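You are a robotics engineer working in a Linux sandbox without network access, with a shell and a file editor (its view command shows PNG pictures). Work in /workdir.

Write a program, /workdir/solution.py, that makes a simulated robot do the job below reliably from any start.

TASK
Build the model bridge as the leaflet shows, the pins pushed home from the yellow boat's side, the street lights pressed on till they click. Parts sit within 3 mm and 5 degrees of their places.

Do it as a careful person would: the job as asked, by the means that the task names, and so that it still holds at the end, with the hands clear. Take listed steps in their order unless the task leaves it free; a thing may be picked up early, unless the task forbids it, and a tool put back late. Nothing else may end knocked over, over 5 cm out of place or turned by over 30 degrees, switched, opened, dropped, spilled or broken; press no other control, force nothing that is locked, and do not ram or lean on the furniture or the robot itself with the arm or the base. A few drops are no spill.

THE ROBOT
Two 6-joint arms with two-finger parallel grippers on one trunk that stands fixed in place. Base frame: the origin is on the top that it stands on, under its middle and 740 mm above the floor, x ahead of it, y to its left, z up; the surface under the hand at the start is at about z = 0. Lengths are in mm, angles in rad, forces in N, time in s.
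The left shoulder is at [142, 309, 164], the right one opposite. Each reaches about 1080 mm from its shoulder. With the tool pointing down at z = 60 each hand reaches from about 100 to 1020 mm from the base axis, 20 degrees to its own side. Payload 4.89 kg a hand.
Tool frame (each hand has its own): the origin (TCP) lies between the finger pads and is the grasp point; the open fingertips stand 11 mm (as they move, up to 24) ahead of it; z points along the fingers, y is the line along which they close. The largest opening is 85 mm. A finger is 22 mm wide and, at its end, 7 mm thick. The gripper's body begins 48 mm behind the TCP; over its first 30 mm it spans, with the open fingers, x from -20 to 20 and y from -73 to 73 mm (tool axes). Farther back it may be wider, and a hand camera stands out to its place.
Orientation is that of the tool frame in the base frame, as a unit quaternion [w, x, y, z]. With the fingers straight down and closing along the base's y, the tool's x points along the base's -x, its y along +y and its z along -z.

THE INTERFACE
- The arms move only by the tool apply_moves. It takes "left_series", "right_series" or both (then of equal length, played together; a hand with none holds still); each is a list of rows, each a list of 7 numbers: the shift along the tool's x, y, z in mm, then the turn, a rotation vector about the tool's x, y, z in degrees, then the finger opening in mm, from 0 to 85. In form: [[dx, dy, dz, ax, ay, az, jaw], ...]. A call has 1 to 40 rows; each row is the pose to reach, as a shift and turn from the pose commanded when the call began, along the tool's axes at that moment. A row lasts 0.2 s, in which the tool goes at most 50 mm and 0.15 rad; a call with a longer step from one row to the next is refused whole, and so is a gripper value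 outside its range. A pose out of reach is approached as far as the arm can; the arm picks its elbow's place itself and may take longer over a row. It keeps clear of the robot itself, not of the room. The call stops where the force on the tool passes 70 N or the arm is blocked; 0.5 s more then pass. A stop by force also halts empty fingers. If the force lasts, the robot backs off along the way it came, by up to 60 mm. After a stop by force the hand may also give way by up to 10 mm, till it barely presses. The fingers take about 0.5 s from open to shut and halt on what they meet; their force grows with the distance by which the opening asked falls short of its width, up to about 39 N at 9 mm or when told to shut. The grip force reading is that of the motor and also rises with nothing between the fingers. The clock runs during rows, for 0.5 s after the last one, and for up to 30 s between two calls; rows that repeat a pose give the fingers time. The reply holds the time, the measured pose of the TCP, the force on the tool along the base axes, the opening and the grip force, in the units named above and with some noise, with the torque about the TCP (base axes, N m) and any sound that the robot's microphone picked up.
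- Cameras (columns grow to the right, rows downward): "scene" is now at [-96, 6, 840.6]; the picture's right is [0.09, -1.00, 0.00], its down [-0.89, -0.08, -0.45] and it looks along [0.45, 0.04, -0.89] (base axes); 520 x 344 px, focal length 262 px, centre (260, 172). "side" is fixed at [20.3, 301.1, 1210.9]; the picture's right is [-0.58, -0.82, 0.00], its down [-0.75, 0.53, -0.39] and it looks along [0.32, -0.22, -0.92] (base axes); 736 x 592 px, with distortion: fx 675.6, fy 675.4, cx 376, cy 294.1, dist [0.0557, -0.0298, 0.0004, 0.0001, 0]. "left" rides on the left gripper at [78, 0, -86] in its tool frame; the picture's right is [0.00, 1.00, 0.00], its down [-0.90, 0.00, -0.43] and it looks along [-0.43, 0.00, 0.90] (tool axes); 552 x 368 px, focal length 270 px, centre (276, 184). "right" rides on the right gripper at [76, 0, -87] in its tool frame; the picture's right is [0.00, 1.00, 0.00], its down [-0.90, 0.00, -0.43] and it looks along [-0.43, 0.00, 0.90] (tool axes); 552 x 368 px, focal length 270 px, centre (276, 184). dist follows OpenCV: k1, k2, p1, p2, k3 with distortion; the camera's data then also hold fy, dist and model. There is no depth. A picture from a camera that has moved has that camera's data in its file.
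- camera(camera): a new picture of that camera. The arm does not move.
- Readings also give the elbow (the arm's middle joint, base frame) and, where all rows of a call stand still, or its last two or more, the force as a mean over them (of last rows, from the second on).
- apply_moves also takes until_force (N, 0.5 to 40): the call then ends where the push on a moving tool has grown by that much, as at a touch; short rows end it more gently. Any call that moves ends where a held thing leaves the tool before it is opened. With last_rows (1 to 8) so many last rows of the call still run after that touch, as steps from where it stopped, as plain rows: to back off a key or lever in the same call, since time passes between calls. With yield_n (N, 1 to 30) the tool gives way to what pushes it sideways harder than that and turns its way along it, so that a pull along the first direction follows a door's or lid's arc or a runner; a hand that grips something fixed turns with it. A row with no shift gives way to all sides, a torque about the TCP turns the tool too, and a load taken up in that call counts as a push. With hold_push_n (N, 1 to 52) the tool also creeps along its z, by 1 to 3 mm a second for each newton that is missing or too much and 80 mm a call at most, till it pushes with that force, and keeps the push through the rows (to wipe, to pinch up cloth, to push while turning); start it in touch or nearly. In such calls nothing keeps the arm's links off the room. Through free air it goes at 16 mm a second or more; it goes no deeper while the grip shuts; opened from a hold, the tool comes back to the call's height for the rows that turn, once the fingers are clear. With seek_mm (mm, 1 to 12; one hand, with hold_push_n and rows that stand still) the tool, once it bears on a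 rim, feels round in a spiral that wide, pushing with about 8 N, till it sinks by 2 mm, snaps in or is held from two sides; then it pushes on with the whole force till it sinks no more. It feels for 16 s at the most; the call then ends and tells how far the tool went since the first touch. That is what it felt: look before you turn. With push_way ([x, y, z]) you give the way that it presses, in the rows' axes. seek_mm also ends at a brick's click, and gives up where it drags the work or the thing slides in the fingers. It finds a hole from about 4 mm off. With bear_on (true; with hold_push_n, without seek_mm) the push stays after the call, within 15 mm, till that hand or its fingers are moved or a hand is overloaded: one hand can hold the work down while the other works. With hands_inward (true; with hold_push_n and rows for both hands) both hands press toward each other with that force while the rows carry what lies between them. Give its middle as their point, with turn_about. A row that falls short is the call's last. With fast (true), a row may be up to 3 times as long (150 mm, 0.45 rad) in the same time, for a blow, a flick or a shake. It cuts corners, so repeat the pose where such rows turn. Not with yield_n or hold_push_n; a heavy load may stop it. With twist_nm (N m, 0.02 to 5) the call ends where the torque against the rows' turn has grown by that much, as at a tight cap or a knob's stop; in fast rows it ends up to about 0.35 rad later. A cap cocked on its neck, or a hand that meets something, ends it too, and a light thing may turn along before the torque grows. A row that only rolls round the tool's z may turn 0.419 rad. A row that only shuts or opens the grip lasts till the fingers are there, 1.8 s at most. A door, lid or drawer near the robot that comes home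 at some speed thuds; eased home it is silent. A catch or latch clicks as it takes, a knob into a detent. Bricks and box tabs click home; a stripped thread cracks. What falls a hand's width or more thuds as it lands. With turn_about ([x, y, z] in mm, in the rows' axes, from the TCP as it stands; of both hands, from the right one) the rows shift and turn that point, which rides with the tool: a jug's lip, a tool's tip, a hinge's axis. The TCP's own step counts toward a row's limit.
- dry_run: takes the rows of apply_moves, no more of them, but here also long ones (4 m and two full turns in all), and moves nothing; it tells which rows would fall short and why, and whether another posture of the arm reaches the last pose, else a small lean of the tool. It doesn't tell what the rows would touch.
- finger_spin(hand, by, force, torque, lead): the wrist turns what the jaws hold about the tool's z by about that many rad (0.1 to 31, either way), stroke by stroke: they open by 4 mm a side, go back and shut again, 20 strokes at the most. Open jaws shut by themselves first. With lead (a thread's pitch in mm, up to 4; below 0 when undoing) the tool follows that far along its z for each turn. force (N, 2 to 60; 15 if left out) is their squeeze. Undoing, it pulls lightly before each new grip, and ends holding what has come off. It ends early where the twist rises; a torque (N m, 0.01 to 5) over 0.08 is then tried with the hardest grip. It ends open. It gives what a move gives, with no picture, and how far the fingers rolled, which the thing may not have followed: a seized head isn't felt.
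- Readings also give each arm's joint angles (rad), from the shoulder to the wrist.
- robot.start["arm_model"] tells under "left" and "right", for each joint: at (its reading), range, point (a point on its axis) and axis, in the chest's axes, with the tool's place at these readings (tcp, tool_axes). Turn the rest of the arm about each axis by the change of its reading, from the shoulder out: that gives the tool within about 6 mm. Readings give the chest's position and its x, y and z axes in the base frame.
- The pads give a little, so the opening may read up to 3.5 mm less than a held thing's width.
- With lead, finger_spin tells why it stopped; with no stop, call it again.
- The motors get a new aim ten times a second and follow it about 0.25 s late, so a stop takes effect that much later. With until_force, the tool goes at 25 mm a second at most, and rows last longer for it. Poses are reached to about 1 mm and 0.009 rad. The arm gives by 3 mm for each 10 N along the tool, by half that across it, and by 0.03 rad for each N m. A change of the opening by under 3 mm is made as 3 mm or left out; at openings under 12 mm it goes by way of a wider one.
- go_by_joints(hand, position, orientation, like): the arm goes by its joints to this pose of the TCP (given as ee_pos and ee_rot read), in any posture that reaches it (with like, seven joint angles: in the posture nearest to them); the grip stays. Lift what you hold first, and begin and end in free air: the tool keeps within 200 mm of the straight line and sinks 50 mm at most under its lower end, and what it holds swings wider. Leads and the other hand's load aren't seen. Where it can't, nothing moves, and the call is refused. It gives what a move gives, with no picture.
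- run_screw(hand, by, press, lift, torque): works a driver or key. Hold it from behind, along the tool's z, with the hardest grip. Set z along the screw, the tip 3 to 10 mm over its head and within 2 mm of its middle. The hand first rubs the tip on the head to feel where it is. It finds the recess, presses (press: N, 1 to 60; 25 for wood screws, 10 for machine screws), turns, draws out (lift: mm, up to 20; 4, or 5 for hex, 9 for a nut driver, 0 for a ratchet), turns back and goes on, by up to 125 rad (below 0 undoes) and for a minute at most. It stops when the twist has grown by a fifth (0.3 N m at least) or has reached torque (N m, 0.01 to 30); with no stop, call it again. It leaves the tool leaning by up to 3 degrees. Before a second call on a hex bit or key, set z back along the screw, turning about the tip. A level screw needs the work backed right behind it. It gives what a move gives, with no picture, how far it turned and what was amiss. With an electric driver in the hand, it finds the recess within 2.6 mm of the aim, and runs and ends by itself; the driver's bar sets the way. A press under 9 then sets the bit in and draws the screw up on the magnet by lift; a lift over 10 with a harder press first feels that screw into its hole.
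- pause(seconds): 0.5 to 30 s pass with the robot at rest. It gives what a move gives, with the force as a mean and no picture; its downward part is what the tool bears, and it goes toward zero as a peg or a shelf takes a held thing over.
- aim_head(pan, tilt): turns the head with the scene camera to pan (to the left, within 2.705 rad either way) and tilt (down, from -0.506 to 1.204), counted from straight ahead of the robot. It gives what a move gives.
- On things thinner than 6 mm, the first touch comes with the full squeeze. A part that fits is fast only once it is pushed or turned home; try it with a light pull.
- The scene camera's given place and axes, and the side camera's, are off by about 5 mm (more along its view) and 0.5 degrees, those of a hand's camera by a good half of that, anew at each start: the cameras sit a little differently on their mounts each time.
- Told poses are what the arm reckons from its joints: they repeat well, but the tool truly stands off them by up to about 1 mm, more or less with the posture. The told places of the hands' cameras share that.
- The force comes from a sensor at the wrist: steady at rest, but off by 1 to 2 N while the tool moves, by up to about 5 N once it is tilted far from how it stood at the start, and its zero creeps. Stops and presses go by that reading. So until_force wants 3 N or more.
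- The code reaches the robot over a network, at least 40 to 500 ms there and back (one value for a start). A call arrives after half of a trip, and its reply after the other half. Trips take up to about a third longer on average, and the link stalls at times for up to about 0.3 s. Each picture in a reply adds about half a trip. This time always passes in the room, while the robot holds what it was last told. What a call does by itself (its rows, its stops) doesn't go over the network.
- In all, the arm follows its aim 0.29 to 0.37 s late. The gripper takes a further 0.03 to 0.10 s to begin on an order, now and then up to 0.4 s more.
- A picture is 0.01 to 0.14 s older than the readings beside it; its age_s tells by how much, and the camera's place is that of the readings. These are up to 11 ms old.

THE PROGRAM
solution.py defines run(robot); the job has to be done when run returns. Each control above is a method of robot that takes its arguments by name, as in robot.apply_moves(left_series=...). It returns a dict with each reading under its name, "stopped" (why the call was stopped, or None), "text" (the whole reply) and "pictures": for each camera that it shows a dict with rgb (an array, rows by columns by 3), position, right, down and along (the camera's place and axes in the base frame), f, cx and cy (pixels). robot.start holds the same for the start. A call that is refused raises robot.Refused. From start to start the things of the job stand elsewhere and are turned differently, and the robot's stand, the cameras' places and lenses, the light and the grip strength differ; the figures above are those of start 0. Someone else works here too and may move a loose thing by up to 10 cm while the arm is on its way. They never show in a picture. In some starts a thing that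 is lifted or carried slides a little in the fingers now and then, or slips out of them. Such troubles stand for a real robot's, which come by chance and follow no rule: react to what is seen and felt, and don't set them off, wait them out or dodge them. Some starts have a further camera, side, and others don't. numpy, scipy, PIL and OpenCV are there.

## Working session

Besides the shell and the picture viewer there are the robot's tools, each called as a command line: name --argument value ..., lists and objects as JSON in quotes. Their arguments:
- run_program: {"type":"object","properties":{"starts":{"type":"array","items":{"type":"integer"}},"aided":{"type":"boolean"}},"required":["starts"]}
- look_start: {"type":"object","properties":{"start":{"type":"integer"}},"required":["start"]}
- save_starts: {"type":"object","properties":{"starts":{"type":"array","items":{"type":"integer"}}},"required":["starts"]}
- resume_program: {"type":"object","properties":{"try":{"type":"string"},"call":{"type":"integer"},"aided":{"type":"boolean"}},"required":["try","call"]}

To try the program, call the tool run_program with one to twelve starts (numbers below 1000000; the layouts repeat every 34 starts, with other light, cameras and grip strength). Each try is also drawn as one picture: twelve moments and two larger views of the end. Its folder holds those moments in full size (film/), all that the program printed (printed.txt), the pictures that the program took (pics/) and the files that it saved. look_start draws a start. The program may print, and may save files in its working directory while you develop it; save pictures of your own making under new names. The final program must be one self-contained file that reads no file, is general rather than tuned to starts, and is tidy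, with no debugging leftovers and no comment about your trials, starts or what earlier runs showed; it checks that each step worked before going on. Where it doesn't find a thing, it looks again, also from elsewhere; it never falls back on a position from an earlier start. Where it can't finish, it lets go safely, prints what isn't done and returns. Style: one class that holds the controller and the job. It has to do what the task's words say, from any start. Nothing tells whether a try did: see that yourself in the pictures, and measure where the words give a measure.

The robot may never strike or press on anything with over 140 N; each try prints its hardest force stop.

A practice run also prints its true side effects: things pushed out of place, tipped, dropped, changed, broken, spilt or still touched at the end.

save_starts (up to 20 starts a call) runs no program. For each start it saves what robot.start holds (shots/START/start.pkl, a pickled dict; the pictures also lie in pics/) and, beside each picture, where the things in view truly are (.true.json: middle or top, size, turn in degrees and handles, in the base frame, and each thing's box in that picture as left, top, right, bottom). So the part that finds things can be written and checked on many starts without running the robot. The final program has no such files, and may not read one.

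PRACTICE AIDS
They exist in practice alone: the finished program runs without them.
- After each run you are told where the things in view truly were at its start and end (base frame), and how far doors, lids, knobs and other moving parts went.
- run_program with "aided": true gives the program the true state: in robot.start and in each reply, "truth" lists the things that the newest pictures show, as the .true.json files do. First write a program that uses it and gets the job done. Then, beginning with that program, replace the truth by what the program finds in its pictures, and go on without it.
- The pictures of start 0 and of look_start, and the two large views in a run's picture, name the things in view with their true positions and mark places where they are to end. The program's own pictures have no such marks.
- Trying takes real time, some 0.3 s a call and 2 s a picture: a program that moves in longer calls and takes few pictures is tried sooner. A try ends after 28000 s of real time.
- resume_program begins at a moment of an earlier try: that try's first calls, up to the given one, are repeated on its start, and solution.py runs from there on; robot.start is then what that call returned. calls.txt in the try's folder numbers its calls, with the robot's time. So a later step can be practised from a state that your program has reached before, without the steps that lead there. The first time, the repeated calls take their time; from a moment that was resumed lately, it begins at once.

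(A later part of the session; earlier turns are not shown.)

```bash
cd /workdir && ls && wc -l src/*.py && cat src/f_job.py | sed -n 1,420p
```

```text
cal0.pkl
mk.py
pics
runs
scenery.pkl
shots
solution.py
src
start0
tools
v
  179 src/a_geometry.py
  252 src/b_shapes.py
  303 src/c_arm.py
  151 src/d_sight.py
  328 src/e_find.py
  443 src/f_job.py
  101 src/z_dev.py
 1757 total
    # ------------------------------------------------------------------------------------ planning

    def free_places(self, kind):
        taken = [part.place[:3, 3] for part in self.parts if part.kind is kind and part.place is not None]
        return [place for place in kind.places if all(np.linalg.norm(place[:3, 3] - spot) > 10 for spot in taken)]

    def lodged(self, part):
        """The free place that a loose part has partly gone into, with how far it is off it; or None."""
        kind, frame = part.kind, inverse(self.plate.pose) @ part.pose
        for place in self.free_places(kind):
            place = min((place @ twin for twin in kind.twins), key=lambda twin: angle_of(inverse(twin) @ frame))
            offset = carry(place, part.shape.middle) - carry(frame, part.shape.middle)
            turn = turn_of(inverse(place) @ frame)
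            turn = np.degrees(np.linalg.norm(turn if kind.axis is None else np.cross(turn, kind.axis)))
            if np.linalg.norm(np.cross(offset, kind.way)) < 5 and -4 < offset @ kind.way < kind.lead - 2 and turn < 12:
                return Record(place=place, short=offset @ kind.way, distance=np.linalg.norm(offset), turn=turn)
        return None

    @staticmethod
    def strain(hand, tools):
        """How awkward tool poses are for an arm."""
        lean = np.degrees(np.arccos(np.clip(-tools[:, 2, 2], -1, 1)))
        stretch = np.maximum(np.linalg.norm(tools[:, :3, 3] - shoulder(hand), axis=1) - 550, 0)
        strain = (lean / 30) ** 2 + stretch / 250 + (posture(hand, tools)[:, 5] / 3.5) ** 4
        return np.where((lean < 80) & np.isfinite(strain), strain, np.inf)

    def hand_room(self, hand, part, tool, width, clear):
        """The room that the hand has to take or leave a part at a tool pose, and to carry it between there and
        a pose that is clear of it; and the best opening."""
        closed = self.room(hand, np.array([tool, *line(tool, clear, 15)]), width, apart_from=[part]).min()
        best = -np.inf, width
        for opening in (width + 16, width + 9):
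            if closed > 0 and best[0] < min(closed, 5):
                tools = np.array([tool @ pose(z=-back) for back in (0, 15, 30, HOVER, 75)])
                best = max(best, (min(closed, self.room(hand, tools, opening, apart_from=[part]).min()), opening))
        return best

    def plan(self, parts, goals, approaches=None):
        """The easiest transfer of one of these parts to one of these goals, or None. Each goal is reached from
        its approach, or else from above."""
        kind, holder = parts[0].kind, parts[0].hand
        if len(goals) == 0:
            return None
        grasps = [Record(frame=parts[0].grasp, width=parts[0].width, cost=0)] if holder else kind.grasps
        frames = np.array([grasp.frame for grasp in grasps])
        approaches = pose(z=LIFT) @ goals if approaches is None else approaches
        goals, approaches = ([frame @ twin for frame in group for twin in kind.twins] for group in (goals, approaches))
        ends = np.array([goal @ frames for goal in goals])
        costs = np.zeros((2, len(parts), *ends.shape[:2])) + [grasp.cost for grasp in grasps]
        for side, hand in enumerate(HANDS):
            costs[side] += self.strain(hand, ends.reshape(-1, 4, 4)).reshape(ends.shape[:2])
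            for index, part in enumerate(parts):
                starts = part.pose @ frames
                costs[side, index] += np.linalg.norm((ends - starts)[..., 3], axis=2) / 400
                costs[side, index] += (0 if hand == holder else np.inf) if holder else self.strain(hand, starts)
                for failed_hand, tool in part.failed:
                    for tools in (starts, ends):
                        alike = np.abs((tools - tool) * (1, 1, 1, 0.01)).max(axis=(-1, -2)) < 0.2
                        costs[side, index] += 6 * alike * (failed_hand == hand)
        rooms, best = {}, None

        def room(hand, part, tool, width, clear):
            key = hand, width, *np.rint(tool[:3] * (20, 20, 20, 1)).ravel()
            if key not in rooms:
                rooms[key] = self.hand_room(hand, part, tool, width, clear)
            return rooms[key]

        for side, index, goal, grasp in zip(*np.unravel_index(np.argsort(costs, axis=None), costs.shape)):
            cost, hand, part, width = costs[side, index, goal, grasp], HANDS[side], parts[index], grasps[grasp].width
            if cost >= (best.cost if best else np.inf):
                break
            start = part.pose @ frames[grasp]
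            take = (30, width) if holder else room(hand, part, start, width, pose(z=LIFT) @ start)
            leave = room(hand, part, ends[goal, grasp], width, approaches[goal] @ frames[grasp]) if take[0] > 1 else take
            cost += sum(0.5 * max(0, 8 - space) for space, _ in (take, leave))
            if leave[0] > 1 and (best is None or cost < best.cost):
                best = Record(cost=cost, hand=hand, part=part, grasp=frames[grasp], width=width, goal=goals[goal],
                              opening=take[1], release=leave[1], room=min(take[0], leave[0]), place=None, lodged=False)
        return best

    def plan_fitting(self, parts):
        """A transfer that fits one of these parts, or None. One that is partly in is finished first."""
        kind, plate = parts[0].kind, self.plate.pose
        begun = [part for part in parts if self.lodged(part)][:1]
        places = [self.lodged(begun[0]).place] if begun else self.free_places(kind)
        job = self.plan(begun or parts, plate @ places, plate @ [way_in(kind, place)[0] for place in places])
        if job:
            job.place, job.lodged = places[0] if begun else inverse(plate) @ job.goal, bool(begun)
        return job

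    def free_spots(self, part):
        """A few spots on the table, in easy reach, with the most space for setting a part down."""
        spots = lattice((130, 620), np.add(self.table[1], (110, -110)), 20, 5).reshape(-1, 3)
        space = np.min([distance_to(thing.shape, carry(inverse(thing.pose), spots)) for thing in self.known([part])]
                       + [np.linalg.norm((spots - shoulder(hand))[:, :2], axis=1) - 200 for hand in HANDS]
                       + [np.linalg.norm(spots, axis=1) - 140], axis=0)
        merit = np.minimum(space, part.shape.radius + 55) - 0.03 * np.linalg.norm(spots - part.pose[:3, 3], axis=1)
        for _ in range(3):
            spot = spots[merit.argmax()]
            merit[np.linalg.norm(spots - spot, axis=1) < 120] = -np.inf
            yield pose(*spot[:2])

    def resting_places(self, part, rest):
        outline = thinned(np.vstack([part.shape.corners, part.shape.edges[:, :3], part.shape.skin[:, :3]]), 8)
        frames = [spot @ pose(rz=turn) @ rest for spot in self.free_spots(part)
                  for turn in range(0, 360 // len(part.kind.twins) if rest[2, 2] > 0.9 else 360, 45)]
        return [frame for frame in frames if all(
            distance_to(thing.shape, carry(inverse(thing.pose) @ frame, outline)).min() > 10 for thing in self.known([part]))]

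    def plan_detour(self, part, rest, plan_onward):
        """A transfer of a part to a free spot, chosen so that the job after it is easy; or None."""
        start, onward = part.pose, []
        places = self.resting_places(part, rest)
        if self.plan([part], places) is None:
            return None
        for part.pose in places:
            job = plan_onward()
            onward += [(job.cost, part.pose)] if job else []
        part.pose = start
        for slack in (1.5, np.inf):
            job = self.plan([part], [frame for cost, frame in onward if cost < min(cost for cost, _ in onward) + slack])
            if job:
                return job
        return None

    def plan_step(self, part):
        """A transfer that fits a part or stands it on a free spot, or None."""
        return self.plan_fitting([part]) or self.plan([part], self.resting_places(part, part.kind.upright))

    def plan_clearing(self, part):
        """A transfer that takes away a loose part which is in the way of another, or None."""
        others = sorted((other for other in self.loose() if other is not part),
                        key=lambda other: -np.linalg.norm((other.pose - part.pose)[:3, 3]))
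        poses = [other.pose for other in others]
        plans = [lambda: self.plan_fitting([part])]
        plans += [lambda rest=rest: self.plan([part], self.resting_places(part, rest))
                  for rest in [part.kind.upright] + part.kind.falls]
        for other in others:
            other.pose = None
        wanted, in_the_way = next((plan for plan in plans if plan()), None), []
        for other, frame in zip(others, poses):
            other.pose = frame
            if wanted and not wanted():
                other.pose = None
                in_the_way.append(other)
        for other, frame in zip(others, poses):
            other.pose = frame
        for other in in_the_way:
            onward = wanted if len(in_the_way) == 1 else lambda: Record(cost=0)
            job = self.plan_detour(other, other.kind.upright, onward)
            if job:
                return job
        return None

    def next_job(self, parts):
        """A transfer that fits one of these parts, or else one that makes this possible; or None."""
        job = self.plan_fitting(parts)
        if job is None or job.room < 2 and not job.lodged:
            detours = [self.plan_detour(part, part.kind.upright, lambda: self.plan_fitting([part])) for part in parts]
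            job = min((detour for detour in detours if detour and (job is None or detour.room > 3)),
                      key=lambda detour: detour.cost, default=job)
        for part in parts:
            for fall in part.kind.falls if part.pose[2, 2] < 0.9 else ():
                job = job or self.plan_detour(part, fall, lambda: self.plan_step(part))
        for part in parts:
            job = job or self.plan_clearing(part)
        return job

    # -------------------------------------------------------------------------------------- skills

    def pick(self, job):
        """Takes hold of a part; tells whether all was still as it had been planned for."""
        hand, part = job.hand, job.part
        self.use(hand)
        for above in (150, 0):
            self.travel(hand, part.pose @ job.grasp @ pose(z=-HOVER), above, job.opening)
            view = self.look(hand)
            before, round_part = part.pose, part.kind.axis is Z and part.pose[2, 2] > 0.9
            part.pose = self.refine(part, before, [view], (*ON_TABLE[:5], 0 if round_part else 0.2))
            gone = self.gone([view])
            if gone or np.linalg.norm((part.pose - before)[:3, 3]) > 5:
                self.find_again([part, *gone])
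                return False
        tool = part.pose @ job.grasp
        self.settle(hand, tool @ pose(z=-HOVER + 10))
        if not self.slide(hand, tool, step=5.0, until_force=7):
            raise RuntimeError(f"the fingers met something on their way to the {part.kind.name}")
        self.settle(hand, tool)
        tool = self.tool(hand)
        self.set_jaw(hand, 0)
        if not -3.6 < self.gap(hand) - job.width < 2.5:
            raise RuntimeError(f"the fingers did not get hold of the {part.kind.name}")
        error = inverse(part.pose @ job.grasp) @ tool
        part.hand, part.width = hand, job.width
        part.grasp = job.grasp @ twist([error[0, 3], 0, error[2, 3], 0, turn_of(error)[1], 0])
        return True

    def feel_in(self, hand, goal, way):
        """Moves gently to a goal until the tool is there or stuck. A touch may be a mere graze, so each one is
        followed by a slow, short push that shows whether the resistance lasts."""
        def short():
            return (goal - self.tool(hand))[:3, 3] @ way

        downward, unloaded = way[2] < -0.5, self.force(hand) @ way
        push, most = (2.5, 10) if downward else (4.5, 3.5)
        for _ in range(6):
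            self.slide(hand, pose(*1.3 * way) @ goal, step=3.0, until_force=4)
            touch = short()
            if touch < 1:
                break
            self.shift(hand, min(push, touch + 1.3) * way, step=1.0, rest=2)
            if touch - short() < 1 or unloaded - self.force(hand) @ way > most:
                break

    def press_on(self, hand):
        """Presses a held part down until it clicks."""
        for force in (28, 42):
            if not self.held(hand).clicked:
                self.send(hand, [self.aim[hand]] * 8, hold_push_n=force, push_way=(-self.aim[hand][2, :3]).tolist())

    def let_go(self, hand, opening):
        """Eases off any push, opens the fingers and draws them back."""
        push = self.force(hand)[2]
        if push > 4:
            self.shift(hand, Z * push * (0.15 + 0.15 * self.aim[hand][2, 2] ** 2))
        part = self.held(hand)
        if part:
            part.hand, part.pose = None, self.tool(hand) @ inverse(part.grasp)
        self.set_jaw(hand, opening)
        self.slide(hand, self.tool(hand) @ pose(z=-HOVER - 15), step=15.0, rest=2)

    def measure(self, job):
        """Looks at a held part and at the bridge; gives the plate's pose and how far the part is off its place."""
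        view = self.look(job.hand)
        self.measure_grip(job.part, view)
        self.follow_bridge([view])
        if self.plate_lost:
            raise RuntimeError("the base plate was not where it had been")
        bridge = self.refine(self.plate, self.plate.pose, [view], (1, 1, 0.15, 0, 0, 0.005), [(3, 2)])
        middle = job.part.shape.middle
        return bridge, carry(inverse(bridge) @ self.pose_in(view, job.part), middle) - carry(job.place, middle)

    def bring(self, job):
        """Carries a held part to where it enters its place."""
        hand, part = job.hand, job.part
        self.travel(hand, self.plate.pose @ way_in(part.kind, job.place)[0] @ part.grasp)
        bridge, offset = self.measure(job)
        for side in (1, -1, 1, -1):
            tools = bridge @ way_in(part.kind, job.place, side) @ part.grasp
            if len(tools) == 1 or np.linalg.norm(offset[:2]) < 2.5:
                return bridge, offset
            if self.room(hand, tools, job.width, apart_from=[part]).min() < -2:
                break
            self.settle(hand, tools[0])
            for tool in tools[1:]:
                if not self.slide(hand, tool, step=3.0, until_force=4):
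                    break
            bridge, offset = self.measure(job)
        raise RuntimeError(f"the {part.kind.name} did not go between the trusses")

    def seat(self, job):
        """Feels a held part into its place and lets it go."""
        hand, part, kind, place = job.hand, job.part, job.part.kind, job.place
        entry = kind.slant * unit(place[:3, 3] * (1, 1, 0)) / kind.lead - kind.way

        def tool_at(short, aside=0 * Z):
            return bridge @ pose(*entry * short + aside) @ place @ part.grasp

        bridge, offset = self.measure(job) if job.lodged else self.bring(job)
        deepest, tries = np.inf, 0
        while (short := -offset @ kind.way) > max(kind.enough, min(0.8 * tries, 2.2)):
            way, stuck = bridge[:3, :3] @ kind.way, short > deepest - 3
            tries += stuck
            cramped = self.room(hand, line(tool_at(short), tool_at(0), 15), job.width, apart_from=[part]).min() < -1.5
            if cramped or tries == len(FEELERS):
                raise RuntimeError(f"the {kind.name} " + ("slid in the fingers" if cramped else "did not go in"))
            aside = FEELERS[tries] @ kind.feelers
            if stuck:
                self.shift(hand, way * (0.3 * np.clip(self.force(hand) @ way, -30, 0) - 4), step=4.0)
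            self.settle(hand, tool_at(min(short + 4 * stuck, kind.lead + 4), aside))
            deepest = min(deepest, short, kind.lead - 7 * (way[2] > -0.5))
            self.feel_in(hand, tool_at(58 if short > 62 else 0, aside), way)
            bridge, offset = self.measure(job)
        if kind.name == "street light":
            self.press_on(hand)
        self.let_go(hand, job.release)
        if kind.name == "street light" and not part.clicked:
            raise RuntimeError("the street light did not click")
        part.place = place

    def set_down(self, job):
        hand, part = job.hand, job.part
        self.travel(hand, pose(z=25) @ job.goal @ part.grasp)
        planned = part.grasp
        self.measure_grip(part, self.look(hand))
        if self.room(hand, (job.goal @ part.grasp)[None], job.width, apart_from=[part])[0] < -8:
            part.grasp = planned
        self.settle(hand, pose(z=10) @ job.goal @ part.grasp)
        self.feel_in(hand, job.goal @ part.grasp, -Z)
        self.let_go(hand, job.release)
        part.pose = pose(*(part.pose - job.goal)[:2, 3]) @ job.goal

    def sits_right(self, part, views):
        """Whether the pictures show a part in its place."""
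        spreads = (1, 1, 1, 0.02, 0.02, 0.01) if len(views) > 1 else (1, 1, 0.2, 0.006, 0.006, 0.01)
        frame = self.refine(part, part.pose, views, spreads, [(5, 3, 2)])
        error = carry(frame, part.shape.middle) - carry(part.pose, part.shape.middle)
        return np.linalg.norm(error) < 2.5 and self.edge_share(part, frame, views) > 0.45

    def inspect(self, parts, views):
        """Checks fitted parts, in doubt from several sides. One that is out of place counts as loose again."""
        self.move_bridge(self.plate.pose)
        self.follow_bridge(views)
        doubtful = [part for part in parts if not self.sits_right(part, views)]
        for part in doubtful:
            part.fallen = True
        if doubtful:
            self.find_again(doubtful)

    def take_stock(self):
        """Counts loose parts as fitted that were found to be in their places."""
        for part in self.loose():
            fit = self.lodged(part)
            if fit and fit.distance < 2.5 and fit.short < 1.8 and fit.turn < 4:
                if part.clicked or part.kind.name != "street light":
                    part.place, part.pose = fit.place, self.plate.pose @ fit.place
            elif fit is None:
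                part.clicked = False

    # ------------------------------------------------------------------------------------- the job

    def get_ready(self):
        for hand in HANDS:
            self.shift(hand, max(0, 360 - self.tool(hand)[2, 3]) * Z)
        views = self.survey()
        for hand in HANDS:
            self.learn_wood([view for view in views if view.hand == hand])
        self.find_table(views)
        self.plate.pose = self.search(self.plate, views)[1]
        if self.plate.pose is None:
            views += self.survey(turn=40)
            self.plate.pose = self.search(self.plate, views)[1]
        if self.plate.pose is None:
            raise RuntimeError("the base plate was not found")
        self.calibrate(views)
        self.locate(views)
        if self.missing():
            self.look_everywhere(views)

    def carry_out(self, job):
        if not self.pick(job):
            return
        if not job.lodged:
            self.shift(job.hand, LIFT * Z, step=12.0)
        if job.place is None:
            self.set_down(job)
        else:
            self.seat(job)
            self.inspect([job.part], [self.look(job.hand)])

    def draw_out(self, job):
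        """Draws a held part back out of its place, as far as it has gone in."""
        kind = job.part.kind
        way = self.plate.pose[:3, :3] @ kind.way
        offset = (self.tool(job.hand) - self.plate.pose @ job.place @ job.part.grasp)[:3, 3]
        if np.linalg.norm(np.cross(offset, way)) < 15:
            self.shift(job.hand, -way * max(0, kind.lead + 12 + offset @ way), step=8.0)

    def recover(self, job):
        """After a setback, leaves the hand empty and clear and the part at a known place."""
        hand, part = job.hand, job.part
        part.failed.append((hand, self.tool(hand)))
        if part.hand and job.place is not None:
            with suppress(RuntimeError):
                self.draw_out(job)
        for drop, rest in itertools.product((0, 4, 12, 30), [part.kind.upright] + part.kind.falls):
            with suppress(RuntimeError):
                back = part.hand and self.plan([part], self.resting_places(part, pose(z=drop) @ rest))
                if back:
                    self.set_down(back)
        if self.jaw[hand] == 0:
            with suppress(RuntimeError):
                self.let_go(hand, min(job.opening, job.release))
        if part.place is None and part.pose is not None:
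            part.fallen = True
            self.find_again([part])

    def work_on(self, kind):
        """Takes one step toward fitting the parts of a kind."""
        parts = [part for part in self.loose() if part.kind is kind]
        fallen = [part for part in parts if part.fallen]
        job = fallen and self.next_job(fallen) or len(parts) > len(fallen) and self.next_job(parts)
        if not job:
            for part in parts:
                part.pose = None
            self.look_everywhere()
            raise RuntimeError(f"no {kind.name} was found that can be fitted")
        try:
            self.carry_out(job)
        except RuntimeError as setback:
            print(f"Setback: {setback}.")
            self.setbacks += 1
            self.recover(job)

    def check_bridge(self):
        """Looks the whole bridge over. The pins lock the piers, the deck and the trusses, and so vouch for them."""
        views = [view for y in (-110, 110) for view in self.look_round(carry(self.plate.pose, (-20, y, 20)), 2)]
        self.inspect([part for part in self.parts if part.kind.name not in ("pier", "deck", "truss")], views)

    def unfinished(self):
        return [kind for kind in self.kit if self.free_places(kind)]

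    def fit_everything(self):
        for _ in range(70):
            if self.setbacks > 14 or not self.unfinished():
                break
            try:
                if self.plate_lost:
                    self.find_plate()
                self.work_on(self.unfinished()[0])
```

```bash
cd /workdir && sed -n 420,443p src/f_job.py; cat src/a_geometry.py src/b_shapes.py
```

```text
                self.work_on(self.unfinished()[0])
                self.take_stock()
                if not self.unfinished():
                    self.check_bridge()
                    self.take_stock()
            except RuntimeError as setback:
                print(f"Setback: {setback}.")
                self.setbacks += 4

    def build(self):
        try:
            self.get_ready()
            self.fit_everything()
        except RuntimeError as setback:
            print(f"Stopped: {setback}.")
        for hand in HANDS:
            with suppress(RuntimeError):
                self.park(hand)
        left = [f"{len(self.free_places(kind))} x {kind.name}" for kind in self.unfinished()]
        print("Not fitted: " + ", ".join(left) + "." if left else "The bridge is built.")


def run(robot):
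    BridgeBuilder(robot).build()
"""Builds the model bridge of the leaflet with two arms.

The hand cameras are calibrated on the printed base plate. Things are found by their colour and
measured by fitting their edges. Grasps and paths are planned against a model of the scene, parts
are seated by feel, and each one is checked by sight before the next is begun.

Lengths are in mm. Poses are 4 x 4 matrices. The plate's frame lies on the table under its middle,
with x pointing away from the yellow boat and y along the road.
"""
import itertools
from contextlib import suppress
from functools import lru_cache
from types import SimpleNamespace as Record

import cv2
import numpy as np
from scipy.spatial import ConvexHull
from scipy.spatial.transform import Rotation

X, Y, Z = np.eye(3)


# ---------------------------------------------------------------------------------------- geometry

def pose(x=0.0, y=0.0, z=0.0, rx=0.0, ry=0.0, rz=0.0):
    """A turn about x, y and z (degrees, in this order), followed by a shift."""
    result = np.eye(4)
    if rx or ry or rz:
        result[:3, :3] = Rotation.from_euler("xyz", [rx, ry, rz], degrees=True).as_matrix()
    result[:3, 3] = x, y, z
    return result


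def twist(change):
    """The pose for a shift and a rotation vector (rad), given as six numbers."""
    result = pose(*change[:3])
    result[:3, :3] = cv2.Rodrigues(np.asarray(change[3:6], float))[0]
    return result


def inverse(frame):
    result = np.eye(4)
    result[:3, :3] = frame[:3, :3].T
    result[:3, 3] = -frame[:3, 3] @ frame[:3, :3]
    return result


def carry(frame, points):
    return np.asarray(points) @ frame[:3, :3].T + frame[:3, 3]


def unit(vectors):
    return vectors / (np.linalg.norm(vectors, axis=-1, keepdims=True) + 1e-12)


def turn_of(frame):
    return Rotation.from_matrix(frame[..., :3, :3]).as_rotvec()


def angle_of(frame):
    return np.linalg.norm(turn_of(frame), axis=-1)


def agree(first, second, slack):
    """Whether two poses lie within some mm, and as many hundredths of a radian, of each other."""
    return np.linalg.norm((first - second)[:3, 3]) < slack and angle_of(inverse(first) @ second) < slack / 100


def nudged(frame, pivot, change):
    """A pose after a small shift and turn along the outer axes, about one of its own points."""
    centre = carry(frame, pivot)
    return pose(*centre) @ twist(change) @ pose(*-centre) @ frame


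def line(start, end, step=35.0):
    """The poses of a straight move, without the first."""
    shift, turn = end[:3, 3] - start[:3, 3], turn_of(inverse(start) @ end)
    count = int(max(np.linalg.norm(shift) / step, np.linalg.norm(turn) / 0.12)) + 1
    return np.array([pose(*shift * share) @ start @ twist([0, 0, 0, *turn * share])
                     for share in np.arange(1, count + 1) / count])


def thinned(points, cell):
    return points[np.sort(np.unique(np.floor(points[:, :3] / cell), axis=0, return_index=True)[1])]


def lattice(xs, ys, step, z=0.0):
    return np.stack(np.broadcast_arrays(np.arange(*xs, step)[:, None], np.arange(*ys, step), float(z)), axis=-1)


def box(xs, ys, zs):
    return np.array(list(itertools.product(xs, ys, zs)), float)


def prism(profile, axis, ends):
    return np.array([np.insert(np.array(corner, float), axis, end) for corner in profile for end in ends])


def circle(radius, a=0.0, b=0.0, sides=16):
    angles = (np.arange(sides) + 0.5) * 2 * np.pi / sides
    return np.c_[a + radius * np.cos(angles), b + radius * np.sin(angles)]


def turned(axis, *rings):
    """The corners of a turned piece, from rings given as (place along the axis, radius)."""
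    return np.vstack([prism(circle(radius * 1.005), axis, [at]) for at, radius in rings])


def bar(start, end, width):
    side = unit(np.subtract(end, start))[::-1] * [width / 2, -width / 2]
    return [start + side, start - side, end - side, end + side]


def stroke(profile, axis, at, facing=1, closed=False):
    """Lines drawn on a face, as (start, end, the face's normal)."""
    points = prism(profile, axis, [at])
    ends = np.roll(points, -1, axis=0) if closed else points[1:]
    return [(a, b, np.eye(3)[axis] * facing) for a, b in zip(points, ends)]


def make_shape(pieces, lines=(), spacing=3.0, bevel=0.0):
    """A shape made of convex pieces, each (colour, corners), with samples of its edges and skin."""
    planes, edges, skin, colours = [], [], [], []
    chance = np.random.default_rng(0)

    def sample_edge(a, b, normals, widths, sharp):
        count = max(1, round(np.linalg.norm(b - a) / spacing))
        for share in (np.arange(count) + 0.5) / count:
            edges.append([*(a + share * (b - a)), *unit(b - a), *normals[0], *normals[1], *widths, sharp])

    for colour, corners in pieces:
        hull = ConvexHull(corners)
        planes.append(np.unique(hull.equations.round(5) + 0.0, axis=0))
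        for face, triangle in enumerate(hull.simplices):
            a, b, c = corners[triangle]
            count = int(np.linalg.norm(np.cross(b - a, c - a)) / (8 * spacing ** 2) + chance.random())
            skin += [[*point, *hull.equations[face, :3]] for point in chance.dirichlet([1] * 3, count) @ [a, b, c]]
            colours += [colour] * count
            for opposite, other in enumerate(hull.neighbors[face]):
                pair = hull.equations[[face, other]]
                bend = pair[0, :3] @ pair[1, :3]
                if other > face and bend < 0.9999:
                    a, b = corners[np.delete(triangle, opposite)]
                    away = np.linalg.norm(np.cross(corners - a, unit(b - a)), axis=1)
                    widths = [away[abs(corners @ plane[:3] + plane[3]) < 1e-3].max() for plane in pair]
                    sample_edge(a, b, pair[:, :3], widths, bend < 0.8)
    for a, b, normal in lines:
        sample_edge(a, b, [normal, normal], [20, 20], True)

    corners = np.vstack([piece for _, piece in pieces])
    middle = (corners.min(0) + corners.max(0)) / 2
    shape = Record(pieces=pieces, corners=corners, middle=middle, planes=np.vstack(planes).astype(np.float32),
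                   firsts=np.cumsum([0] + [len(group) for group in planes[:-1]]), bevel=bevel,
                   radius=np.linalg.norm(corners - middle, axis=1).max())
    edges, skin = np.array(edges), np.array(skin)
    across = 0.3 * (edges[:, 6:9] - edges[:, 9:12])
    seam = np.minimum(distance_to(shape, edges[:, :3] + across), distance_to(shape, edges[:, :3] - across)) < -0.05
    outside = distance_to(shape, skin[:, :3] + 0.3 * skin[:, 3:]) > 0
    shape.edges, shape.skin, shape.colours = edges[~seam], skin[outside], np.array(colours)[outside]
    return shape


def distance_to(shape, points):
    """A lower bound of each point's distance from a shape, in the shape's frame; negative inside."""
    heights = shape.planes[:, :3] @ np.asarray(points, np.float32).T + shape.planes[:, 3:]
    return np.min([group.max(0) for group in np.split(heights, shape.firsts[1:])], axis=0)


def blocked_by(shape, eye, points, swell):
    """Which sight lines from an eye to points pass through a shape that is swollen by some mm."""
    normals, offsets = shape.planes[:, :3], shape.planes[:, 3:] - np.float32(swell)
    near = normals @ np.asarray(eye, np.float32)[:, None] + offsets
    far = normals @ np.asarray(points, np.float32).T + offsets
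    crossing = np.abs(near) / np.maximum(np.sign(near) * (near - far), 1e-6)
    enter, leave = np.where(near > 0, crossing, 0), np.where(near > 0, 1, np.minimum(crossing, 1))
    groups = zip(np.split(enter, shape.firsts[1:]), np.split(leave, shape.firsts[1:]))
    return np.any([a.max(0) < b.min(0) for a, b in groups], axis=0)


# ----------------------------------------------------------------------------------------- the kit

PLATE_TOP = 16.0
SIDES = (-1, 1)


def plate_shape():
    """Its edges are those of its print, drawn with the darker side on their left."""
    top, rim, end = PLATE_TOP, 73.0, 218.0
    bank = np.array([(rim, 104.7), (0, 113.5), (-rim, 100.5)])
    meadow = np.array([(-36, end), (-rim, end), (-rim, 113.6), (0, 126.7), (rim, 117.9), (rim, end), (36, end)])
    hull = [(-56.9, -17.5), (-56.9, -48.9), (-70.6, -30.6), (-70.6, 34.9), (-56.9, 48.8), (-56.9, 22.2)]
    cabin = [(-56.9, 22.2), (-46.8, 22.2), (-46.8, -17.5), (-56.9, -17.5)]
    paths = [bank, -bank, meadow, -meadow, hull, cabin, [-bank[2], bank[0]], [bank[2], (-rim, 45)],
             [(-rim, -45), -bank[0]]]
    pieces = [("ground", box((-75, 75), (-220, 220), (0, top - 0.5))),
              ("print", prism([*bank, *-bank], 2, (top - 0.5, top))),
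              ("yellow", prism(hull, 2, (top - 0.5, top))), ("white", prism(cabin, 2, (top - 0.5, top)))]
    for b in SIDES:
        pieces += [("print", prism(b * meadow, 2, (top - 0.5, top))),
                   ("grey", box((-31, 31), (b * 212.7, b * 218), (top, top + 3)))]
        for a in SIDES:
            pieces.append(("grey", box((a * 25.8, a * 32), (b * 125, b * 213), (top, top + 6))))
            pieces += [("", turned(2, (top, 4), (top + high, 4)) + (a * x, b * y, 0))
                       for x, y, high in ((16, 95, 13), (57, 172, 10))]
    shape = make_shape(pieces, [mark for path in paths for mark in stroke(path, 2, top)], spacing=4.0)
    shape.edges = shape.edges[(shape.edges[:, 6:9] == shape.edges[:, 9:12]).all(1)]
    return shape


def pier_shape():
    pieces = [("grey", box((-47, 47), (-16, 16), (0, 26))), ("", turned(2, (26, 4), (36, 4), (38, 2.8)))]
    cheek = np.array([(34.2, 26), (47, 26), (47, 48), (36.2, 48), (34.2, 44)])
    pieces += [("grey", prism(cheek * (side, 1), 1, (-16, 16))) for side in SIDES]
    holes = [mark for side in SIDES for mark in stroke(circle(4.5, side * 16), 2, 26, closed=True)]
    return make_shape(pieces, holes, bevel=0.2)


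def dashes(middles, length, height, slope=0.0):
    """The outlines of a road's centre line."""
    marks = [np.array([(x, y, height + slope * y) for x, y in np.add(bar((0, -length / 2), (0, length / 2), 2.6), (0, at))])
             for at in middles]
    return [(a, b, unit(Z - slope * Y)) for mark in marks for a, b in zip(mark, np.roll(mark, 1, axis=0))]


def deck_shape():
    holes = [mark for side in SIDES for mark in stroke(circle(5, 0, side * 95), 2, 18, closed=True)]
    return make_shape([("black", box((-25, 25), (-111, 111), (0, 18)))], holes + dashes(range(-64, 65, 32), 18.4, 18))


def truss_shape():
    spans = [((-124, 124), (6, 26)), ((-78, 78), (0, 6)), ((-88, 88), (73, 82))]
    pieces, holes = [], []
    for s in SIDES:
        spans += [((s * 112, s * 124), (0, 6)), ((s * 7.5, s * 60.5), (82, 88)), ((s * 75.5, s * 88), (82, 88))]
        joints = np.array([(118, 22), (80, 76), (40, 22), (0, 76)]) * (s, 1)
        pieces += [("red", prism(bar(a, b, 8), 0, (-4, 4))) for a, b in zip(joints, joints[1:])]
        holes += [mark for y in (-46, 0, 46) for mark in stroke(circle(5, y, 15), 0, s * 4, s, closed=True)]
    return make_shape(pieces + [("red", box((-4, 4), ys, zs)) for ys, zs in spans], holes, spacing=4.0)


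def pin_shape():
    return make_shape([("yellow", turned(0, (-20, 9), (0, 9))), ("", turned(0, (0, 4), (70, 4), (73, 2.5)))],
                      spacing=2.0, bevel=0.33)


def brace_shape():
    feet = [("white", box(xs, (-7, 7), (0, 5))) for xs in ((-45, -34.5), (-24.8, 24.8), (34.5, 45))]
    return make_shape(feet + [("white", box((-45, 45), (-7, 7), (5, 18)))], spacing=2.5)


def ramp_shape():
    return make_shape([("black", prism([(-50, 0), (50, 0), (50, 3), (-50, 44)], 0, (-25, 25)))],
                      dashes((-29.7, 0, 29.7), 17, 23.5, -0.41), bevel=0.2)


def light_shape():
    pieces = [("green", (0, 10.45), (15.5, 10.45), (22.3, 4.8)), ("green", (22.3, 3.35), (69, 3.35)),
              ("", (69, 6.35), (80.7, 7.05)), ("green", (80.7, 9.55), (88, 2))]
    return make_shape([(colour, turned(2, *rings)) for colour, *rings in pieces], spacing=2.0)


def leaflet_shape():
    return make_shape([("paper", prism([(0, 2), (3, 0), (151, 257), (148, 259)], 1, (-209, 209))),
                       ("paper", box((3, 196), (-209, 209), (0, 2))),
                       ("paper", prism([(60, 2), (196, 2), (120, 200)], 1, (-130, 130)))], spacing=12.0)


def rack_shape():
    blocks = [("", box(xs, (side * 49, side * 71), (0, 28))) for side in SIDES
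              for xs in ((-45, -29), (-19, 19), (29, 45))]
    return make_shape(blocks + [("", box((side * 12, side * 36), (-71, 71), (0, 7.5))) for side in SIDES], spacing=5.0)


def cradle_shape():
    lands = [("", box((-28, 28), ys, (9, 15))) for ys in ((-65, -51), (-41, -5), (5, 41), (51, 65))]
    return make_shape(lands + [("", box((-28, 28), (-65, 65), (0, 9)))])


def flat_pattern(xs, ys, z, step, coloured):
    """Probes on a level area: +1 where it should show a thing's colour and -1 where not."""
    return np.array([[x, y, z, *Z, 1 if coloured(x, y) else -1] for x, y, _ in lattice(xs, ys, step).reshape(-1, 3)])


def fingertip(gap):
    """How far the fingertips stand ahead of the TCP at an opening."""
    return np.sqrt(57.5 ** 2 - (gap / 2 - 5.6) ** 2) - 33.1


@lru_cache(maxsize=None)
def gripper_shape(gap):
    half, tip = gap / 2, fingertip(gap)
    knuckle = np.array([57 + 0.085 * gap, -64 - 0.27 * gap])
    pieces = [("", prism([(-22, -48), (22, -48), (42, -83), (38, -105), (-38, -105), (-42, -83)], 0, (-13, 13))),
              ("", turned(2, (-160, 38), (-100, 38))), ("", box((-58, -30), (-17, 17), (-122, -83)))]
    for side in SIDES:
        flip = np.array([side, 1])
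        joint, heel = np.array([half + 7.5, tip - 44.5]), np.array([half + 24, tip - 50])
        pieces += [("pad", box((-11, 11), (side * half, side * (half + 7)), (tip - 37.5, tip))),
                   ("", box((-7.5, 7.5), (side * (half + 7), side * (half + 13.5)), (tip - 38, tip - 6))),
                   ("", box((-13.5, 13.5), (side * (half + 1.5), side * (half + 15)), (tip - 52, tip - 37.5))),
                   ("", prism(bar(joint * flip, np.array([13.2, -80]) * flip, 12), 0, (-18.5, 18.5))),
                   ("", prism(bar(joint * flip, heel * flip, 13), 0, (-7, 7))),
                   ("", prism(np.vstack([circle(7.5, *end * flip, 8) for end in (heel, knuckle)]), 0, (-11, 11)))]
    return make_shape(pieces, spacing=6.0)


def pad_edges():
    """Samples of the edges of the wide open finger pads, in the tool's frame."""
    lines = np.array([((-10.8, 42.7, -26), (-10.8, 42.7, 9)), ((-9, 42.7, 11.15), (9, 42.7, 11.15)),
                      ((10.8, 44.3, -25), (10.8, 44.3, 9)), ((10.8, 49.55, -25), (10.8, 49.55, -2))])
    return np.array([[*point, *unit(b - a), 0] for side in SIDES for a, b in lines * (1, side, 1)
                     for point in np.linspace(a, b, 10)])


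@lru_cache(maxsize=None)
def hand_points(gap):
    """Points all over the gripper and its camera, in the tool's frame."""
    camera = make_shape([("", box((66, 104), (-17, 17), (-120, -80))), ("", box((35, 70), (-12, 12), (-135, -105)))],
                        spacing=6.0)
    shapes = gripper_shape(gap), camera
    tips = np.vstack([corners for colour, corners in shapes[0].pieces if colour == "pad"])
    rest = np.vstack([part[:, :3] for shape in shapes for part in (shape.corners, shape.edges, shape.skin)])
    return np.vstack([tips, thinned(rest[rest[:, 2] > -30], 5), thinned(rest[rest[:, 2] <= -30], 11)])


def make_kind(name, shape, colour, rests=((0, 0, 0),), falls=(), mark=None, probes=None, **more):
    """A kind of thing. Its rests, each (turn about x, turn about y, height), are the ways it is laid out.
    Its falls, each (turn about x, turn about y), are other ways in which it can lie on the table."""
    if probes is None:
        probes = np.insert(np.random.default_rng(0).permutation(shape.skin[shape.colours == colour])[:240], 6, 1, axis=1)
    focus = (probes[:, :3].min(0) + probes[:, :3].max(0)) / 2

    def lying(rx, ry, height=0):
        turn = pose(rx=rx, ry=ry)
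        return pose(*-carry(turn, focus)[:2], height - carry(turn, shape.corners)[:, 2].min()) @ turn

    return Record(**{"name": name, "shape": shape, "colour": colour, "probes": probes, "focus": focus,
                     "mark": mark, "marks": shape.skin[shape.colours == str(mark), :3],
                     "rests": [lying(*rest) for rest in rests], "falls": [lying(*fall) for fall in falls],
                     "upright": lying(*rests[0][:2]), "twins": [pose(), pose(rz=180)], "lookalikes": [0], "axis": None,
                     "way": -Z, "slant": 0.0, "enough": 3.0, "feelers": (X, Y), **more})


def make_grasps(width, sites, tilts, reaches):
    """Tool poses in a part's frame. The fingers come down on a site, close along its y and reach so far
    below it. Earlier sites and reaches are liked better."""
    grasps = []
    for (rank, site), tilt, (order, reach), flip in itertools.product(sites, tilts, enumerate(reaches), (0, 180)):
        depth = (reach - 11 * abs(np.sin(np.radians(tilt)))) / np.cos(np.radians(tilt))
        frame = site @ pose(ry=180 - tilt) @ pose(z=depth - fingertip(width), rz=flip)
        grasps.append(Record(frame=frame, width=width, cost=rank + 0.7 * order))
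    return grasps


def make_scenery():
    foot = flat_pattern((-21, 190), (-231, 232), 0, 14, lambda x, y: x > 0 and abs(y) < 209)
    grooves = flat_pattern((-24, 25), (-60, 61), 13, 4, lambda x, y: abs((y + 23) % 46 - 23) < 5)
    grooves[:, 6] -= grooves[:, 6].mean()
    return [make_kind("plate", plate_shape(), "print", mark="yellow", lookalikes=(0, 180)),
            make_kind("leaflet", leaflet_shape(), "paper", probes=foot),
            make_kind("cradle", cradle_shape(), "shade", probes=grooves), make_kind("rack", rack_shape(), "")]


def make_kit():
    """The kinds of parts in the leaflet's order, with their places on the plate. A part goes in along its
    way, and meets the others over the last mm of it, its lead; it enters farther out by its slant. If it
    sticks before it is near enough, it is tried a little aside along its feelers. Round parts have an axis.
    The last grasps of each kind serve to set it up again after a fall."""
    tilts, steep, slanting = (0, -15, 15, -30, 30, -45, 45, -55, 55), (0, -15, 15, -30, 30), (0, -45, 45)
    round_about = [pose(rz=turn) for turn in range(0, 360, 30)]
    pier = make_kind(
        "pier", pier_shape(), "grey", falls=[(0, 90), (90, 0), (180, 0)], lead=13,
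        places=[pose(0, y, 16) for y in (-95, 95)],
        grasps=make_grasps(32, [(abs(x) / 15, pose(x, 0, 15)) for x in (0, -14, 14, -28, 28)], tilts, (10, 3))
        + make_grasps(13, [(4, pose(x, 0, 40, rz=90)) for x in (-40.6, 40.6)], tilts, (11,))
        + make_grasps(32, [(abs(x) / 15, pose(x, 0, 13, rx=180)) for x in (0, -28, 28)], slanting, (10,)))
    deck = make_kind(
        "deck", deck_shape(), "black", falls=[(90, 0), (180, 0)], lead=11, places=[pose(0, 0, 42)], feelers=(Y, X),
        grasps=make_grasps(50, [(abs(y) / 15, pose(0, y, 10, rz=90)) for y in (0, -20, 20)], tilts, (7, 3))
        + make_grasps(50, [(0, pose(0, 0, 8, rx=180, rz=90))], slanting, (7,)))
    truss = make_kind(
        "truss", truss_shape(), "red", [(0, 0, 8)], falls=[(0, 0), (0, 90)], lead=24, slant=0.7,
        places=[pose(x, 0, 36) for x in (29.6, -29.6)],
        grasps=make_grasps(8, [(abs(y) / 20, pose(0, y, 78, rz=90)) for y in (0, -25, 25)], tilts, (12,))
        + make_grasps(8, [(3, pose(0, 20 * a, 49, rx=36.5 * a) @ pose(ry=90 * b)) for a in SIDES for b in SIDES],
                      slanting + (-55, 55), (8, 2.6)))
    pin = make_kind(
        "pin", pin_shape(), "yellow", [(0, 4.1, 0), (0, 0, 4.1)], lead=73, way=X, axis=X, enough=1.0, twins=[pose()],
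        lookalikes=range(0, 360, 5), places=[pose(-33.6, y, 51) for y in (-46, 0, 46)], feelers=(Z, Y),
        grasps=make_grasps(18, [(0, pose(-15))], (20, 30, 40), (7.2,))
        + make_grasps(18, [(1, pose(-15))], (11,), (7.2,))
        + make_grasps(18, [(0, pose(-10))], steep + (-45, -55), (7.2,)))
    brace = make_kind(
        "brace", brace_shape(), "white", falls=[(0, 90), (90, 0), (180, 0)], lead=10,
        places=[pose(0, y, 114) for y in (-68, 0, 68)], enough=2.5,
        grasps=make_grasps(14, [(abs(x) / 12, pose(x, 0, 10)) for x in (0, -8, 8, -30, 30)], tilts, (7, 3))
        + make_grasps(14, [(abs(x) / 30, pose(x, 0, 8, rx=180)) for x in (0, -25, 25)], slanting, (7,))
        + make_grasps(18, [(abs(x) / 30, pose(x, 0, 9, rx=90 * s)) for x in (0, -12, 12) for s in SIDES], slanting, (5,)))
    ramp = make_kind(
        "ramp", ramp_shape(), "black", falls=[(90, 0), (0, 90), (0, -90), (202.3, 0)], lead=6, twins=[pose()],
        places=[pose(rz=turn) @ pose(0, 161.3, 16) for turn in (0, 180)], enough=2.0,
        grasps=make_grasps(50, [(abs(y + 12) / 12, pose(0, y, min(19, 17 - y / 4), rz=90)) for y in (-12, -2, -32, 18)],
                           tilts, (9,))
        + make_grasps(50, [(0, pose(0, -15, 15, rx=202.3) @ pose(rz=90))], (0, -56, 56), (9,))
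        + make_grasps(31, [(0, pose(0, -12, 15.6, ry=90 * s) @ pose(rz=-90)) for s in SIDES], (45,), (7,)))
    light = make_kind(
        "street light", light_shape(), "green", falls=[(0, 90.8)], lead=10, axis=Z, enough=5.0, twins=round_about,
        places=[pose(x, y, 16) for x in (-57, 57) for y in (-172, 172)],
        grasps=make_grasps(21, [(0, turn @ pose(3, 0, 11)) for turn in round_about], (35, 45, 55), (8.3,))
        + make_grasps(21, [(1, pose(0.3, 0, 11))], (45,), (8.3,))
        + make_grasps(21, [(0, pose(0, 0, 8, ry=-90))], steep, (8,)))
    return [pier, deck, truss, pin, brace, ramp, light]


def way_in(kind, place, side=1):
    """The poses by which a part nears its place. A ramp barely fits between the trusses, so it slides in with
    one corner first, eases that truss aside, and then turns straight."""
    if kind.name != "ramp":
        return np.array([pose(*-kind.way * (kind.lead + 12)) @ place])
    side = -side * np.sign(place[0, 0])
    return np.array([place @ pose(side * (25 - aside), out - 50, 10, rz=-side * turn) @ pose(-25 * side, 50)
                     for aside, out, turn in ((3.5, 21, 8), (3.5, 9, 8), (0.3, 9, 8), (0, 9, 0), (0, 0.7, 0))])


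def levelled(kind, frame):
    """A pose in which a round part is turned about its own axis as it is in its rests."""
    if kind.axis is None:
        return frame
    return max((frame @ twist([0, 0, 0, *kind.axis * turn]) for turn in np.radians(range(360))),
               key=lambda rolled: rolled[2, 2] - rolled[2, 0])
```

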